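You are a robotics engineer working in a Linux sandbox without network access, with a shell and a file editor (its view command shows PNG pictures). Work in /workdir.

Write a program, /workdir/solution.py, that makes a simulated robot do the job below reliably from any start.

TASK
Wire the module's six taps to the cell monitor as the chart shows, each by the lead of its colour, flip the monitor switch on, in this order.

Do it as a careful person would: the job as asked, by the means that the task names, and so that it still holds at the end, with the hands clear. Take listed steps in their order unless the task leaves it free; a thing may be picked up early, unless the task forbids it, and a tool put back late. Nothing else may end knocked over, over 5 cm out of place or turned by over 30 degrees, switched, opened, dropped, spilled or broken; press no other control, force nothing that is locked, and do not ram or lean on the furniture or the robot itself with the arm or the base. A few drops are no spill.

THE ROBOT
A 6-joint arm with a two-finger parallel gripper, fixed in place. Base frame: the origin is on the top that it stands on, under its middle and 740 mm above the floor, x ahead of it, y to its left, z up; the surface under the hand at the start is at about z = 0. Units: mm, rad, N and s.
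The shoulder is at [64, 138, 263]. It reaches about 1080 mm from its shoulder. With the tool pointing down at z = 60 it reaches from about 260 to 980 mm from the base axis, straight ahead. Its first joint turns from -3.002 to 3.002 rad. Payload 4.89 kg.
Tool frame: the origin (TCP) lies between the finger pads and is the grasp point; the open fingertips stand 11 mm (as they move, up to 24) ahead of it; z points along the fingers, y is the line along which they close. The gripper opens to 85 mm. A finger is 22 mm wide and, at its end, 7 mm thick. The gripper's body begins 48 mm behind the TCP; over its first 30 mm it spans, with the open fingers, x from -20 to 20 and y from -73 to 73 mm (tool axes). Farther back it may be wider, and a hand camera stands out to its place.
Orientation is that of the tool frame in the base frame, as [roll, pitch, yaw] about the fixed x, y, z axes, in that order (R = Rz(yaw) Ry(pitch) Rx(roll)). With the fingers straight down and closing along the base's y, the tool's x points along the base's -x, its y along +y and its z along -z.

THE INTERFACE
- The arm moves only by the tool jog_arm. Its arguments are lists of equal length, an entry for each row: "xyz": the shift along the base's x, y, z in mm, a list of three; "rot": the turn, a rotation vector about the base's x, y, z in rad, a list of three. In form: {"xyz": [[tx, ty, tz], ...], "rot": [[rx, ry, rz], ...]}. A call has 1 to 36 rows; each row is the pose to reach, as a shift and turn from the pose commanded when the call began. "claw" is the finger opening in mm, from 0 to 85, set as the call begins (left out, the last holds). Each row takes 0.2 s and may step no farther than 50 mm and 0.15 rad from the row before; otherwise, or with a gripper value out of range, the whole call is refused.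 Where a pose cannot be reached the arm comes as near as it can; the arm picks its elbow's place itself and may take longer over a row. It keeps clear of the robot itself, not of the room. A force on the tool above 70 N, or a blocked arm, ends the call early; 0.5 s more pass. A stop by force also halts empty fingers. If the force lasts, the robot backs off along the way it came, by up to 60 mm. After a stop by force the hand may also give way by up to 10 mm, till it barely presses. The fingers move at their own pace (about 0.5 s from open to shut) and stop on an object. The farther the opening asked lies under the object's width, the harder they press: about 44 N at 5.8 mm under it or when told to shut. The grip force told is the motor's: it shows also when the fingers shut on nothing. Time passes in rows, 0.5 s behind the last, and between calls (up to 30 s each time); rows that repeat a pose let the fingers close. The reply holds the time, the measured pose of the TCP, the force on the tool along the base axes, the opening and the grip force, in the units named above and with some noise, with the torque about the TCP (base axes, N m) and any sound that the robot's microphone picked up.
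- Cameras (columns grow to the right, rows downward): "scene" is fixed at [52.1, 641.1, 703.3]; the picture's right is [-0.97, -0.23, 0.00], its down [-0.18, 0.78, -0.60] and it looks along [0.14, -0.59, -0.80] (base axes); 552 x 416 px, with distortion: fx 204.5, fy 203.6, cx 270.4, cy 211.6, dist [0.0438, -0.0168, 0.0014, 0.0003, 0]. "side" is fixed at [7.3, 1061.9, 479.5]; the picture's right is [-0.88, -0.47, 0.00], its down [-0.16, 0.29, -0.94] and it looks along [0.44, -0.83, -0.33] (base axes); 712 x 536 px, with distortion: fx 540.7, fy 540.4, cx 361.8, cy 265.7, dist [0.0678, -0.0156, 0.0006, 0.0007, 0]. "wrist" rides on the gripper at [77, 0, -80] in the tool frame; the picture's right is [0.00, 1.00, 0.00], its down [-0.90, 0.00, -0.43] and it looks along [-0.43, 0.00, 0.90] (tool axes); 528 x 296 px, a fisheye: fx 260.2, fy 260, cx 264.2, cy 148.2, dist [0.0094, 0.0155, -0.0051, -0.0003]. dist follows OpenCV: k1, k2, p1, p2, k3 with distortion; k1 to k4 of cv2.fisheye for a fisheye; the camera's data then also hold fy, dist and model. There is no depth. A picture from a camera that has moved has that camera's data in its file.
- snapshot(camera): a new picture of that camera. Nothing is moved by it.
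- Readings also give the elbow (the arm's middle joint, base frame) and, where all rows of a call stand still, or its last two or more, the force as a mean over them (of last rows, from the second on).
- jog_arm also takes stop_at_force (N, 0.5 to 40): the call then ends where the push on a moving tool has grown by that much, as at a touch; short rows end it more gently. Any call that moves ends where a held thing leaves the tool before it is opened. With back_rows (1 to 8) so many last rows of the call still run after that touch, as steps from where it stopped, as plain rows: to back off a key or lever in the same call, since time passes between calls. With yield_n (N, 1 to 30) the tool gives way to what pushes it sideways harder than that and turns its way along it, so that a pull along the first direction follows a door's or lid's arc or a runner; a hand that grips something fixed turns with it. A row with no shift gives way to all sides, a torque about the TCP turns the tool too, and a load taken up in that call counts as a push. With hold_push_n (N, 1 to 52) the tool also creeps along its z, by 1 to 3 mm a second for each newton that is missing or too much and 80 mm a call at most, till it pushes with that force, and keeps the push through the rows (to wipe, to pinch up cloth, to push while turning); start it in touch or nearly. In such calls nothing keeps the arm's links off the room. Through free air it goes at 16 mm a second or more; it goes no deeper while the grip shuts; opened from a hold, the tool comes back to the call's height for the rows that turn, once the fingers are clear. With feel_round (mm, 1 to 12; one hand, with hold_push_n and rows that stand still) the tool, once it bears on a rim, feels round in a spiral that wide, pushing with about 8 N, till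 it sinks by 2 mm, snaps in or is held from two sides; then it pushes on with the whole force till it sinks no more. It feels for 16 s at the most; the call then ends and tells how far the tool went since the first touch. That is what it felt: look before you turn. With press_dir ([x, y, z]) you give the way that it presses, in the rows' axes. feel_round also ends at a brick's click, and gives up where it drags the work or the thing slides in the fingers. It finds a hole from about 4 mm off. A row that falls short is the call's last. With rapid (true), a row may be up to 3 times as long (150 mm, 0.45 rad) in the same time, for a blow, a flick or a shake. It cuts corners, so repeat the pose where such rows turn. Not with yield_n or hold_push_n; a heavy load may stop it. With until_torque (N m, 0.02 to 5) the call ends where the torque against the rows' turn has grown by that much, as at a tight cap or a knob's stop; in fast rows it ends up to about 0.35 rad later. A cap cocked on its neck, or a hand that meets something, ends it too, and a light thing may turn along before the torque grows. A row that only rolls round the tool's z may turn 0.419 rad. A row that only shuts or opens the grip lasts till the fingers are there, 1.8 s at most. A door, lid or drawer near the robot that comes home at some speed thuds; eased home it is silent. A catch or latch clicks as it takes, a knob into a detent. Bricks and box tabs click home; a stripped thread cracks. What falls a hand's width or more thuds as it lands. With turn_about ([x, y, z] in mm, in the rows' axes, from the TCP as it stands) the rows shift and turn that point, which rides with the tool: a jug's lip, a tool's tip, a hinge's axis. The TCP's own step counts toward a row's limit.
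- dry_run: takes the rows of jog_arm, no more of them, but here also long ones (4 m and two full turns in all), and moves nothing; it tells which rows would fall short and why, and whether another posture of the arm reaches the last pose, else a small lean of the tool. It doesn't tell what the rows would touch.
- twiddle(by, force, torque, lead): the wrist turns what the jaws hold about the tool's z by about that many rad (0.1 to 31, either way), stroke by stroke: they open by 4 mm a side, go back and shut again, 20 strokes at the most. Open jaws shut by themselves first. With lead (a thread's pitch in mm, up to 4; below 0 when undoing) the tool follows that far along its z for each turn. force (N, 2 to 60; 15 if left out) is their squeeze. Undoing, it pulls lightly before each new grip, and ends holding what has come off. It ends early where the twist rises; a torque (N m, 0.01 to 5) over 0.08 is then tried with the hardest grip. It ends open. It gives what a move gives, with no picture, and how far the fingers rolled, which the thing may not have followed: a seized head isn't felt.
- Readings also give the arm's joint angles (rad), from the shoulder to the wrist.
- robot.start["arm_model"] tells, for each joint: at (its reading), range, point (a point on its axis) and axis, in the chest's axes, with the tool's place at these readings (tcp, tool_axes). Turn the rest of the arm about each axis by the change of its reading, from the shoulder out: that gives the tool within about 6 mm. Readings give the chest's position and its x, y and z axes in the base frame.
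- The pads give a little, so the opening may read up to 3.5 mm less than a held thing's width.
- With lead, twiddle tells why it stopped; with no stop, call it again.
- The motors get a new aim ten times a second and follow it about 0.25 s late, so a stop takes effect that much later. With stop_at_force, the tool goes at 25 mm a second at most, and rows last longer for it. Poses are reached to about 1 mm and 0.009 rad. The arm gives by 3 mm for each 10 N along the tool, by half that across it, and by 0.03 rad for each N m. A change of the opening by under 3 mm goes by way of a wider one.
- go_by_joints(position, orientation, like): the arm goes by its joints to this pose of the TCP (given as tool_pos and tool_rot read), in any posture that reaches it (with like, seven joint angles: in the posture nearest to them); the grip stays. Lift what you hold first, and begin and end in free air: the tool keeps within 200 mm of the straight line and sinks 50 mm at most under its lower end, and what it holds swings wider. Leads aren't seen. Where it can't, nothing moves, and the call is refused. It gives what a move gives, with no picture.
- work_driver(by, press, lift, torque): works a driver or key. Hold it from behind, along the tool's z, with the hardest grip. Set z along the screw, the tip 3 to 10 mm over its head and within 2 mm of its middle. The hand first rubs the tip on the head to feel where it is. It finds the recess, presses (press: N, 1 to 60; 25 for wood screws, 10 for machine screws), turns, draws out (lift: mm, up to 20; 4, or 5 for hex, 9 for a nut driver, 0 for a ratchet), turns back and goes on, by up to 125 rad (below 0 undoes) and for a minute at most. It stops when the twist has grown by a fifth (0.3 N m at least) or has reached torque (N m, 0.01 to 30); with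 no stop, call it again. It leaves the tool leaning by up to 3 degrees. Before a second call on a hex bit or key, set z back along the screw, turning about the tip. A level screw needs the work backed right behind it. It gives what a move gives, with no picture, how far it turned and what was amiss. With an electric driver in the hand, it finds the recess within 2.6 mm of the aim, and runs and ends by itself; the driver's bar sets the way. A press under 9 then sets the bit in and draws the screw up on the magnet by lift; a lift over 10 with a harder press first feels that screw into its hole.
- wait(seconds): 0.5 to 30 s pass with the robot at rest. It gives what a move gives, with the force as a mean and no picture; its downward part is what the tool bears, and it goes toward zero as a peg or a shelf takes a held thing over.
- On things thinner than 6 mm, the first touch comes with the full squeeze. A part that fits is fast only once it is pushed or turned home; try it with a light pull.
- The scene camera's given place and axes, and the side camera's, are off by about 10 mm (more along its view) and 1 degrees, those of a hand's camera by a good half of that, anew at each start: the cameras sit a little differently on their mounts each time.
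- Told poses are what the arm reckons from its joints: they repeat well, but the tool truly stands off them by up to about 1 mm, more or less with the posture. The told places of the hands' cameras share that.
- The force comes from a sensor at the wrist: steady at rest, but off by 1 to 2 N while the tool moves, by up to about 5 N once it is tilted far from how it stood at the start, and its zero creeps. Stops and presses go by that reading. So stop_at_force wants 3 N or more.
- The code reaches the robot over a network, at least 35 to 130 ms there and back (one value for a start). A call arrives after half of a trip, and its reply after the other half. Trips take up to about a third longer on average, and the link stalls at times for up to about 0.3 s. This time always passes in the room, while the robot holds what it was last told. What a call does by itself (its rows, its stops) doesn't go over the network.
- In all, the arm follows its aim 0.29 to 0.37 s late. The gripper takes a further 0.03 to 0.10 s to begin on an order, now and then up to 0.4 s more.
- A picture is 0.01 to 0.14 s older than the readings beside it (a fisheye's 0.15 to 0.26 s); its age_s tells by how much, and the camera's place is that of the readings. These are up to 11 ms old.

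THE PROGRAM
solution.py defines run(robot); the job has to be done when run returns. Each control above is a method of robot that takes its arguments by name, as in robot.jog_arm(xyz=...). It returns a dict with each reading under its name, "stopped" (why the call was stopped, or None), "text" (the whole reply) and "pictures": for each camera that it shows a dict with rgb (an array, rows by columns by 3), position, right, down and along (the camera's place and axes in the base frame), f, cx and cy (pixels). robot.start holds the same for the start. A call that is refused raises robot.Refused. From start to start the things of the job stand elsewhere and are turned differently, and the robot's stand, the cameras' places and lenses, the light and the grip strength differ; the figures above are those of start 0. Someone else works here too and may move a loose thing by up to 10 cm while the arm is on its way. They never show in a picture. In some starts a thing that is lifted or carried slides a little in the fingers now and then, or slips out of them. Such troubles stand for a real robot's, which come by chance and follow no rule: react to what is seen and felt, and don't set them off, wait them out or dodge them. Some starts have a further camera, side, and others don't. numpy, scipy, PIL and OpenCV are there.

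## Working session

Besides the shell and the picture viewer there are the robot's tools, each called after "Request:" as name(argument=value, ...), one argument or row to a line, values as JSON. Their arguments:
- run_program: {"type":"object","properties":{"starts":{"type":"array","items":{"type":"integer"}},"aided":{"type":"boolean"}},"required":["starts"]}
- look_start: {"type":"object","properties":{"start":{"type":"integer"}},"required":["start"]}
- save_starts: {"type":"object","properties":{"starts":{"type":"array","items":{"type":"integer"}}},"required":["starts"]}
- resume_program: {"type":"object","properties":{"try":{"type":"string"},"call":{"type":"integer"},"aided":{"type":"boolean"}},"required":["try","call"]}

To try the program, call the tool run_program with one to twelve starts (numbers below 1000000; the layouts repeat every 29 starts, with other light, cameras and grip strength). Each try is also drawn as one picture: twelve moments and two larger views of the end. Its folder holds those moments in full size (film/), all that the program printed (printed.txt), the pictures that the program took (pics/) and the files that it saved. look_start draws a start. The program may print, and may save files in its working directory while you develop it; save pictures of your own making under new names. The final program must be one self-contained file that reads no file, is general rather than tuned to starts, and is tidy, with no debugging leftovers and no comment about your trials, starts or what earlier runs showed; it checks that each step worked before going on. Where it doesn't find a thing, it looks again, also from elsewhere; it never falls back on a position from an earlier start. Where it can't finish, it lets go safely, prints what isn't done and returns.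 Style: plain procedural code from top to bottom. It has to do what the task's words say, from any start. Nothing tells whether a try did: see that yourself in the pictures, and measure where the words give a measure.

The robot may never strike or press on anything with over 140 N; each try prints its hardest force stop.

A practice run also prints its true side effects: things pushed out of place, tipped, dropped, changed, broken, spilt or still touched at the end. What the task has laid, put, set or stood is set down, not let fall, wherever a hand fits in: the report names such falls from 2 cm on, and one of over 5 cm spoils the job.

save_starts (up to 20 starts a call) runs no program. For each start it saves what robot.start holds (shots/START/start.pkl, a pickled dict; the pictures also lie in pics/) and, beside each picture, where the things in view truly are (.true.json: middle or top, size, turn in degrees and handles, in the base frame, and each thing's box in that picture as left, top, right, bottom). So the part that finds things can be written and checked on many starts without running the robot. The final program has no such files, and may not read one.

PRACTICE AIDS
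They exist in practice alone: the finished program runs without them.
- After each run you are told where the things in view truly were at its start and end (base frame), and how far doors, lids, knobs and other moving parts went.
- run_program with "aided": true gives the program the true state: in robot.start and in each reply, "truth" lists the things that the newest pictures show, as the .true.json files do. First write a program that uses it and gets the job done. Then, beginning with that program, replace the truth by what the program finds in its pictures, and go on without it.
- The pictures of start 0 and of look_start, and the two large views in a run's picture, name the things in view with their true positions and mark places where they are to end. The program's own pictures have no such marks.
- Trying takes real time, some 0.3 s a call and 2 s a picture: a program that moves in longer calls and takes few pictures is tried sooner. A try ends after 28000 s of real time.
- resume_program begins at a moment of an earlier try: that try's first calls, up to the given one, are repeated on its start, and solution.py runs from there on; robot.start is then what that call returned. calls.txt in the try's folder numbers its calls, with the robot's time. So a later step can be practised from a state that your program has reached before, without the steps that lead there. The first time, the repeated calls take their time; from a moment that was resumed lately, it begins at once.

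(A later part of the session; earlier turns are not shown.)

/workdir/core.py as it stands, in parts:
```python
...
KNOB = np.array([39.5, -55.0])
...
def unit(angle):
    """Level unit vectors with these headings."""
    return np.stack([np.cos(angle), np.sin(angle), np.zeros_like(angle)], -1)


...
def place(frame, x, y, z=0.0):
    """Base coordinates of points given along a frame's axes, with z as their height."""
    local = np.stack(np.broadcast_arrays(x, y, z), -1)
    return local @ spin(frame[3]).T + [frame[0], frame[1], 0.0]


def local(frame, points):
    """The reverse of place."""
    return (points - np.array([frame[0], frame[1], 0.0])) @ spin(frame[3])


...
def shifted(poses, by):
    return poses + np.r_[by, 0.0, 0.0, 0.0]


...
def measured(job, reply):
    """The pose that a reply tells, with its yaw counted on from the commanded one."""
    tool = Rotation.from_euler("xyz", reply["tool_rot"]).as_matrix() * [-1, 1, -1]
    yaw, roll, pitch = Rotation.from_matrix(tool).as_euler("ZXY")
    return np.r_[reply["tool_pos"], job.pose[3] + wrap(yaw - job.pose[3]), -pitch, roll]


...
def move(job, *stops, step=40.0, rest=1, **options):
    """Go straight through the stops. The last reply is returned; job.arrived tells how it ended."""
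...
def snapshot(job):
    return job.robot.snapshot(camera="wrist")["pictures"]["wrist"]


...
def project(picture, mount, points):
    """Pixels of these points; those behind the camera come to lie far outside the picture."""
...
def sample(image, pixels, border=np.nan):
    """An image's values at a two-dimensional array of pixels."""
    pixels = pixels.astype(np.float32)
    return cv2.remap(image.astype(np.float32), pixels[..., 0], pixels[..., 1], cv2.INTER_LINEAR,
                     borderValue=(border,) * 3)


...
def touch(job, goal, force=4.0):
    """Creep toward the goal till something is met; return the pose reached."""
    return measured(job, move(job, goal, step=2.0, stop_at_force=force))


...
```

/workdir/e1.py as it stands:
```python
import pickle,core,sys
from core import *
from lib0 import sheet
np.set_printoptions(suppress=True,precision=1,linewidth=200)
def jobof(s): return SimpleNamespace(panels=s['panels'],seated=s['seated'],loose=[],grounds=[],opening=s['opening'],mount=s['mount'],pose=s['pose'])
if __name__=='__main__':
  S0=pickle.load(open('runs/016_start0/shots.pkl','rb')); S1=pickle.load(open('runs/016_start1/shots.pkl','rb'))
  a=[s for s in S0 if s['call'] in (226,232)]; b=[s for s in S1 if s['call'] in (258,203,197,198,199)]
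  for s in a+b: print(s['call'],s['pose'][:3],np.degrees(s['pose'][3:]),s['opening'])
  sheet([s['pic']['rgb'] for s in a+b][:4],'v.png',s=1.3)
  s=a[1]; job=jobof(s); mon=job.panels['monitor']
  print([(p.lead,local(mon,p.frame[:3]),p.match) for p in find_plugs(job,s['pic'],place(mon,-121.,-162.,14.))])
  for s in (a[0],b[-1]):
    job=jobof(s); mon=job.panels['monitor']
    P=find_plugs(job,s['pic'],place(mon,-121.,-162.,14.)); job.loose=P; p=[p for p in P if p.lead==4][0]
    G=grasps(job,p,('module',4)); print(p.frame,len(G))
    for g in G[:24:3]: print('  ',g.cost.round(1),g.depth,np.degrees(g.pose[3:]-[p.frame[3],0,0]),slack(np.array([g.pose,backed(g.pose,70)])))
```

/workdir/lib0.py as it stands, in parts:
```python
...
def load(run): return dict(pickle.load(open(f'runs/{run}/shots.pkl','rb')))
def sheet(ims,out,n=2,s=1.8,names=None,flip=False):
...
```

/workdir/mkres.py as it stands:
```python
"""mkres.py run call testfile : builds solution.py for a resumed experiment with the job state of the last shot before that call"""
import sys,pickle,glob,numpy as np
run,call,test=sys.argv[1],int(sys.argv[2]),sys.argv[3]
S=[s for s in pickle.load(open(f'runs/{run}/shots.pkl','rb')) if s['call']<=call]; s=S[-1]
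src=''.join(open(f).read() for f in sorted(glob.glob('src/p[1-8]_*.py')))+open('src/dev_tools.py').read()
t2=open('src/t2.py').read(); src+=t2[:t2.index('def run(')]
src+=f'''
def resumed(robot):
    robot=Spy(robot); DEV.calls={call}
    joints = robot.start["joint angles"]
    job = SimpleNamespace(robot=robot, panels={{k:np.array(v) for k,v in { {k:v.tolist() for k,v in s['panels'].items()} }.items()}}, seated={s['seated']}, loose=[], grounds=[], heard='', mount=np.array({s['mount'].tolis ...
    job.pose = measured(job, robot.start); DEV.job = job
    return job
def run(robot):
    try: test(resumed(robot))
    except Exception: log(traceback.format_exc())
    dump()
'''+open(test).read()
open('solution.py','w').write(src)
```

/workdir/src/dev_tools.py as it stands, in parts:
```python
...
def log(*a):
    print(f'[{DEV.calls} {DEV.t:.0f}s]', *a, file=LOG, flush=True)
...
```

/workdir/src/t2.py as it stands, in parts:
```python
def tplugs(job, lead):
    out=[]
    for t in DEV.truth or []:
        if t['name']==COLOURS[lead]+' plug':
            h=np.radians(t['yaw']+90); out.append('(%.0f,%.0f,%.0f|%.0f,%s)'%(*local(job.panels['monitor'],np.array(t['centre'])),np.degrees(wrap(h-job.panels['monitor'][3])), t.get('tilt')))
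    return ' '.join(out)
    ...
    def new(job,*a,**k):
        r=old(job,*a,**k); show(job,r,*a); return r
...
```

View /workdir/v.png

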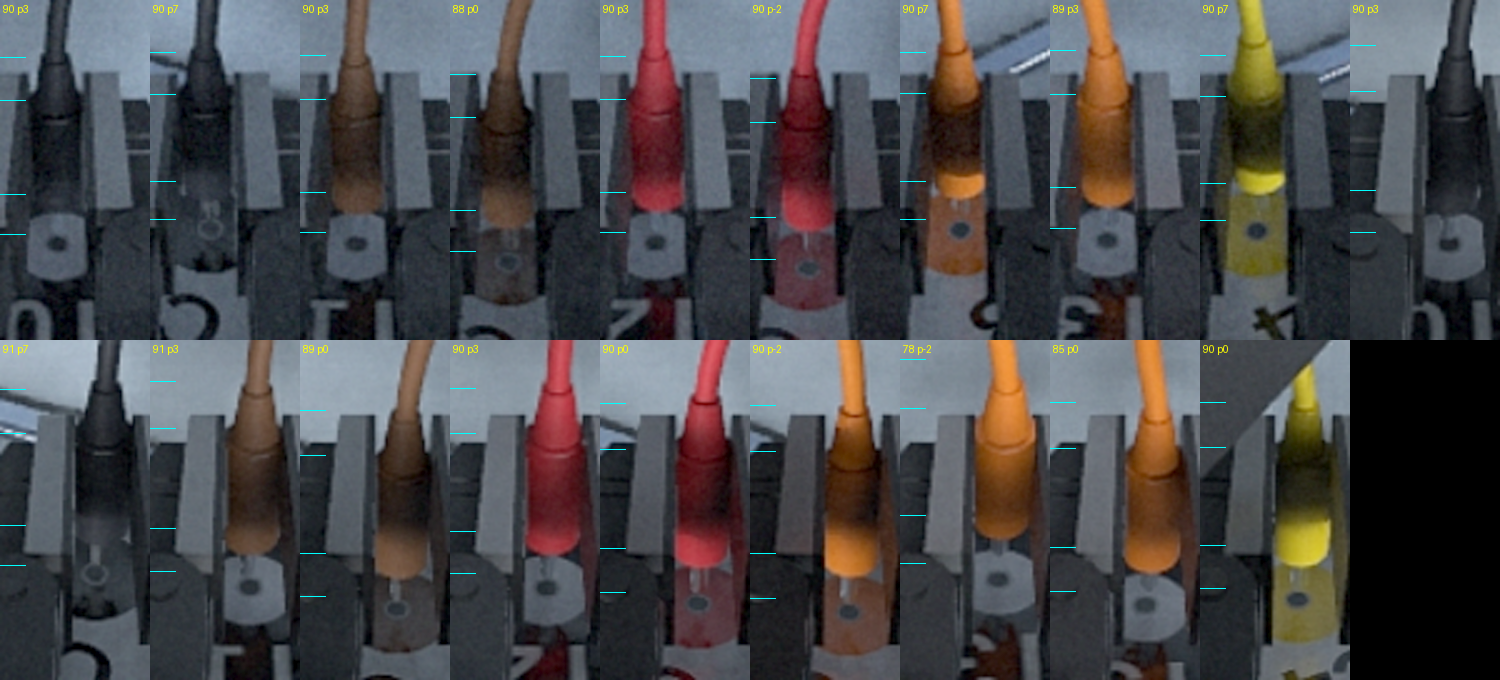

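```bash
cd /workdir; cat > x1.py <<'E'
def test(job):
    ahead=unit(job.pose[3]); seat=shifted(job.pose,19*ahead); socket=('module',3)
    def P(w):
        r=job.reading; m=measured(job,r); L=lambda v:local(np.r_[0,0,0,seat[3]],np.array(v))
        snapshot(job)
        log(w,L(m[:3]-seat[:3]),np.degrees(m[3:]-seat[3:]).round(1),'F',L(r['contact_force']).round(),'T',L(r['ft_torque']),job.heard,tplugs(job,3)[:24],(r['stopped'] or '')[:50])
    touch(job,shifted(job.pose,29*ahead),15.); P('touch')
    move(job, job.pose, rest=3, hold_push_n=8.0, feel_round=4, press_dir=ahead.tolist()); P('felt')
    for k in range(5):
        move(job, shifted(job.pose,[0,0,-2.5]), rest=4, hold_push_n=16., press_dir=ahead.tolist()); P('down')
        if 'snap' in job.heard: break
E
python mkres.py 016_start1 198 x1.py
```

```text
(no output)
```

Request:
resume_program(
  try="016_start1",
  call=198,
  aided=true,
)

```text
start 1: the program ran to its end; ended at 357 s after 14 calls; force stops 0; side effects: sl orange lead a is still touched; sl pallet is still touched; picture: runs/018_start1/film.png
truly, at the start (base frame, mm): black lead middle [608.0, 274.0, 10.0]; black plug middle [497.0, 192.0, 14.0], turned 135.0 degrees; black plug middle [525.0, 164.0, 14.0], turned 135.0 degrees; brown lead middle [710.0, 172.0, 10.0]; brown plug middle [598.0, 90.0, 14.0], turned 135.0 degrees; brown plug middle [626.0, 61.0, 14.0], turned 135.0 degrees; red lead middle [659.0, 223.0, 10.0]; red plug middle [548.0, 141.0, 14.0], turned 135.0 degrees; red plug middle [576.0, 112.0, 14.0], turned 135.0 degrees; orange lead middle [36.0, -405.0, 10.0]; orange plug middle [119.0, -294.0, 14.0], turned -45.0 degrees; orange plug middle [147.0, -322.0, 14.0], turned -45.0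 degrees; yellow lead middle [-15.0, -354.0, 10.0]; yellow plug middle [68.0, -243.0, 14.0], turned -45.0 degrees; yellow plug middle [96.0, -272.0, 14.0], turned -45.0 degrees; green lead middle [87.0, -456.0, 10.0]
truly, at the end (base frame, mm): black lead middle [325.0, 41.0, 23.0]; black plug middle [322.0, -133.0, 50.0], turned -134.0 degrees; black plug middle [495.0, 47.0, 50.0], turned -134.0 degrees; brown lead middle [281.0, -16.0, 31.0]; brown plug middle [299.0, -157.0, 50.0], turned 45.0 degrees; brown plug middle [425.0, -26.0, 50.0], turned -133.0 degrees; red lead middle [314.0, -22.0, 38.0]; red plug middle [275.0, -182.0, 50.0], turned -135.0 degrees; red plug middle [471.0, 23.0, 50.0], turned -133.0 degrees; orange lead middle [249.0, -57.0, 33.0]; orange plug middle [400.0, -50.0, 50.0], turned 47.0 degrees; orange plug middle [251.0, -206.0, 50.0], turned -134.0 degrees; yellow lead middle [-15.0, -354.0, 10.0]; yellow plug middle [68.0, -243.0, 14.0], turned -45.0 degrees; yellow plug middle [96.0, -271.0, 14.0], turned -45.0 degrees; green lead middle [87.0, -456.0, 10.0]
```

```bash
cd /workdir; cat runs/018_start1/log.txt | cut -c1-230
```

```text
[200 339s] touch [-12.64  -0.14  -0.3 ] [ 0.1 -0.7 -0.1] F [-2. -0.  0.] T [0.07 0.06 0.01]  (-24,199,52|165,77) (-12 stopped in row 8: the force on the tool changed by
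[202 347s] felt [-7.64 -1.04  2.5 ] [-0.2 -0.5  2.7] F [-2. -0. -0.] T [-0.01  0.04  0.02]  (-20,199,55|165,78) (-12 stopped in row 3: it sank and bears again, or is h
[204 349s] down [-5.58 -1.01  1.4 ] [-0.3 -1.   2.6] F [-13.  -3.   8.] T [-0.    0.15 -0.02]  (-19,199,54|167,80) (-12 
[206 351s] down [-3.96 -0.98 -1.4 ] [-0.3 -1.   2.7] F [-14.  -1.   8.] T [0.02 0.13 0.03]  (-17,199,52|174,85) (-12 
[208 353s] down [ 0.14 -1.07 -3.4 ] [-0.2 -0.7  2.7] F [-10.  -1.   8.] T [-0.   -0.04  0.  ]  (-14,199,51|178,88) (-12 
[210 355s] down [ 0.28 -1.08 -3.7 ] [-0.3 -0.2  2.6] F [-17.   1.  16.] T [-0.1  -0.49 -0.1 ]  (-13,199,50|179,89) (-12 
[212 356s] down [ 0.15 -0.79 -4.7 ] [-0.5  0.3  2.6] F [-16.  -1.  21.] T [ 0.01 -0.64 -0.15] heard: snap (-13,199,50|-179,91) (-1 
```

```bash
cd /workdir; grep -il "until_torque\|knob" runs/0*/solution.py | head -20; for f in $(grep -l "until_torque" runs/0*/solution.py | head -3); do echo == $f; grep -n -B14 -A8 "until_torque" $f | cut -c1-200 | head -40; d=$(dirname $f); cat $d/log.txt $d/printed.txt 2>/dev/null | grep -i -B2 -A3 "click\|twist\|torque against" | cut -c1-220 | head -20; done
```

```text
runs/009_start4/solution.py
runs/010_start0/solution.py
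runs/011_start0/solution.py
runs/014_start0/solution.py
runs/014_start17/solution.py
runs/014_start18/solution.py
runs/014_start3/solution.py
runs/014_start5/solution.py
runs/014_start7/solution.py
runs/015_start0/solution.py
runs/016_start0/solution.py
runs/016_start1/solution.py
runs/017_start1/solution.py
runs/018_start1/solution.py
```

```bash
cd /workdir; ls runs; for f in runs/00[1-9]*/solution.py runs/01[0-3]*/solution.py; do n=$(grep -c -i "knob\|switch" $f); [ $n -gt 0 ] && echo $f $n; done; grep -l -i "click" runs/*/log.txt runs/*/printed.txt 2>/dev/null; python - <<'E'
import json,glob
f=sorted(glob.glob('/workdir/shots/0/pics/*wrist*.true.json')+glob.glob('/workdir/shots/0/pics/*scene*.true.json'))
print(f)
for t in json.load(open(f[0])) if f else []:
    if isinstance(t,dict) and 'plug' not in t['name'] and 'lead' not in t['name']: print(t)
E
```

```text
002_start1
004_start0
005_start0
006_start0
007_start0
008_start0
009_start4
010_start0
011_start0
012_start1
012_start11
012_start13
012_start17
012_start18
012_start2
012_start3
012_start4
012_start5
012_start6
012_start7
012_start8
013_start1
014_start0
014_start17
014_start18
014_start3
014_start5
014_start7
015_start0
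016_start0
016_start1
017_start1
018_start1
runs/004_start0/solution.py 1
runs/009_start4/solution.py 1
runs/010_start0/solution.py 1
runs/011_start0/solution.py 1
runs/004_start0/printed.txt
['/workdir/shots/0/pics/000_scene.true.json', '/workdir/shots/0/pics/000_wrist.true.json']
```

```bash
cd /workdir; grep -n -i -A22 "knob\|switch" runs/004_start0/solution.py | cut -c1-220 | head -50; grep -i -B8 -A6 "click" runs/004_start0/printed.txt | cut -c1-200 | head -40; cat shots/0/pics/000_wrist.true.json | cut -c1-600
```

```text
27:    go([440,-50,200],R_of(0,0.0),claw=85); snap('switch')
28-    go([400,-330,260],R_of(0,0.3)); snap('chart')
29-    go([312,-174,120],R_of(np.pi/2)); snap('mat2')
30-    go([312,-174,250],R_of(0))
31-    go([312,424,250],R_of(0))
32-    go([312,424,120],R_of(-np.pi/2)); snap('mat1')
33-    go([292,424,50],R_of(-np.pi/2),claw=30); snap('mat1b')
34-    pickle.dump(shots,open('shots.pkl','wb'))
finger_gap: 86.8
finger_force: 4.8
joint angles: [-0.562, -0.38, 0.0, 2.779, 2.443, 1.552, -2.087]
elbow: [-70.0, 90.0, 657.9]
out of reach, approached as far as the arm can: row 12 (row 12: the arm would meet the robot's body; short by 5.0 mm and 0.035 rad)
joints allow a turn about the tool's z of: [5.061, -0.873]
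chest position: [0.1, -0.1, 263.2]
chest axes: [[1.0, 0.0, 0.0003], [0.0, 1.0, 0.0], [-0.0003, 0.0, 1.0]]
heard: click []
mat2 taken
-> [ 312. -174.  250.] time_s: 23.9
tool_pos: [313.4, 6.0, 253.0]
tool_rot: [-3.136, 0.009, 3.109]
contact_force: [-0.1, 0.0, -0.4]
mean force: [-0.4, 0.09, 0.03]
{"time_s": 0.0, "things": [{"name": "black lead", "centre": [240.0, 561.0, 10.0], "corners": [[226.0, 662.0, 10.0], [220.0, 447.0, 14.0], [260.0, 447.0, 14.0], [257.0, 659.0, 10.0]], "top_z": 14.0, "box": [413, -79, 498, -27]}, {"name": "black plug", "centre": [220.0, 424.0, 14.0], "size": [12.0, 12.0, 50.0], "yaw": -180.0, "tilt": 90, "foot_top_z": [8.0, 20.0], "box": [398, -84, 423, -71]}, {"name": "black plug", "centre": [260.0, 424.0, 14.0], "size": [12.0, 12.0, 50.0], "yaw": 180.0, "tilt": 90, "foot_top_z": [8.0, 20.0], "box": [399, -67, 423, -55]}, {"name": "brown lead", "centre": [384.0
```

```bash
cd /workdir; cat > e4.py <<'E'
from e1 import *
ims=[]
for run in ('016_start0','016_start1'):
  for s in pickle.load(open(f'runs/{run}/shots.pkl','rb'))[:9]:
    if not s['panels']: continue
    mon=s['panels']['monitor']; x,y=np.meshgrid(np.arange(60,-60,-.4),np.arange(60,-60,-.4),indexing='ij')
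    im=sample(s['pic']['rgb'],project(s['pic'],s['mount'],place(mon,x+KNOB[0],y+KNOB[1],125.)),0)
    if im[150,150].sum()>0: ims.append(im.astype(np.uint8))
print(len(ims))
import glob
from PIL import Image
print(sorted(glob.glob('runs/004_start0/pics/*.png')))
sheet(ims[:8],'v.png',n=4,s=1)
E
python e4.py
```

```text
8
['runs/004_start0/pics/000_scene.png', 'runs/004_start0/pics/000_side.png', 'runs/004_start0/pics/000_wrist.png', 'runs/004_start0/pics/002_wrist.png', 'runs/004_start0/pics/004_wrist.png', 'runs/004_start0/pics/007_wrist.png', 'runs/004_start0/pics/009_wrist.png', 'runs/004_start0/pics/011_wrist.png', 'runs/004_start0/pics/015_wrist.png', 'runs/004_start0/pics/018_wrist.png', 'runs/004_start0/pics/020_wrist.png', 'runs/004_start0/pics/026_wrist.png', 'runs/004_start0/pics/028_wrist.png']
```

```bash
cd /workdir; python - <<'E'
from PIL import Image
a=Image.open('v.png'); m=Image.new('RGB',(1200,600+340)); m.paste(a,(0,0))
for k,n in enumerate(('011','009')): m.paste(Image.open(f'runs/004_start0/pics/{n}_wrist.png').resize((600,336)),(600*k,602))
m.save('v2.png')
E
```

```text
(no output)
```

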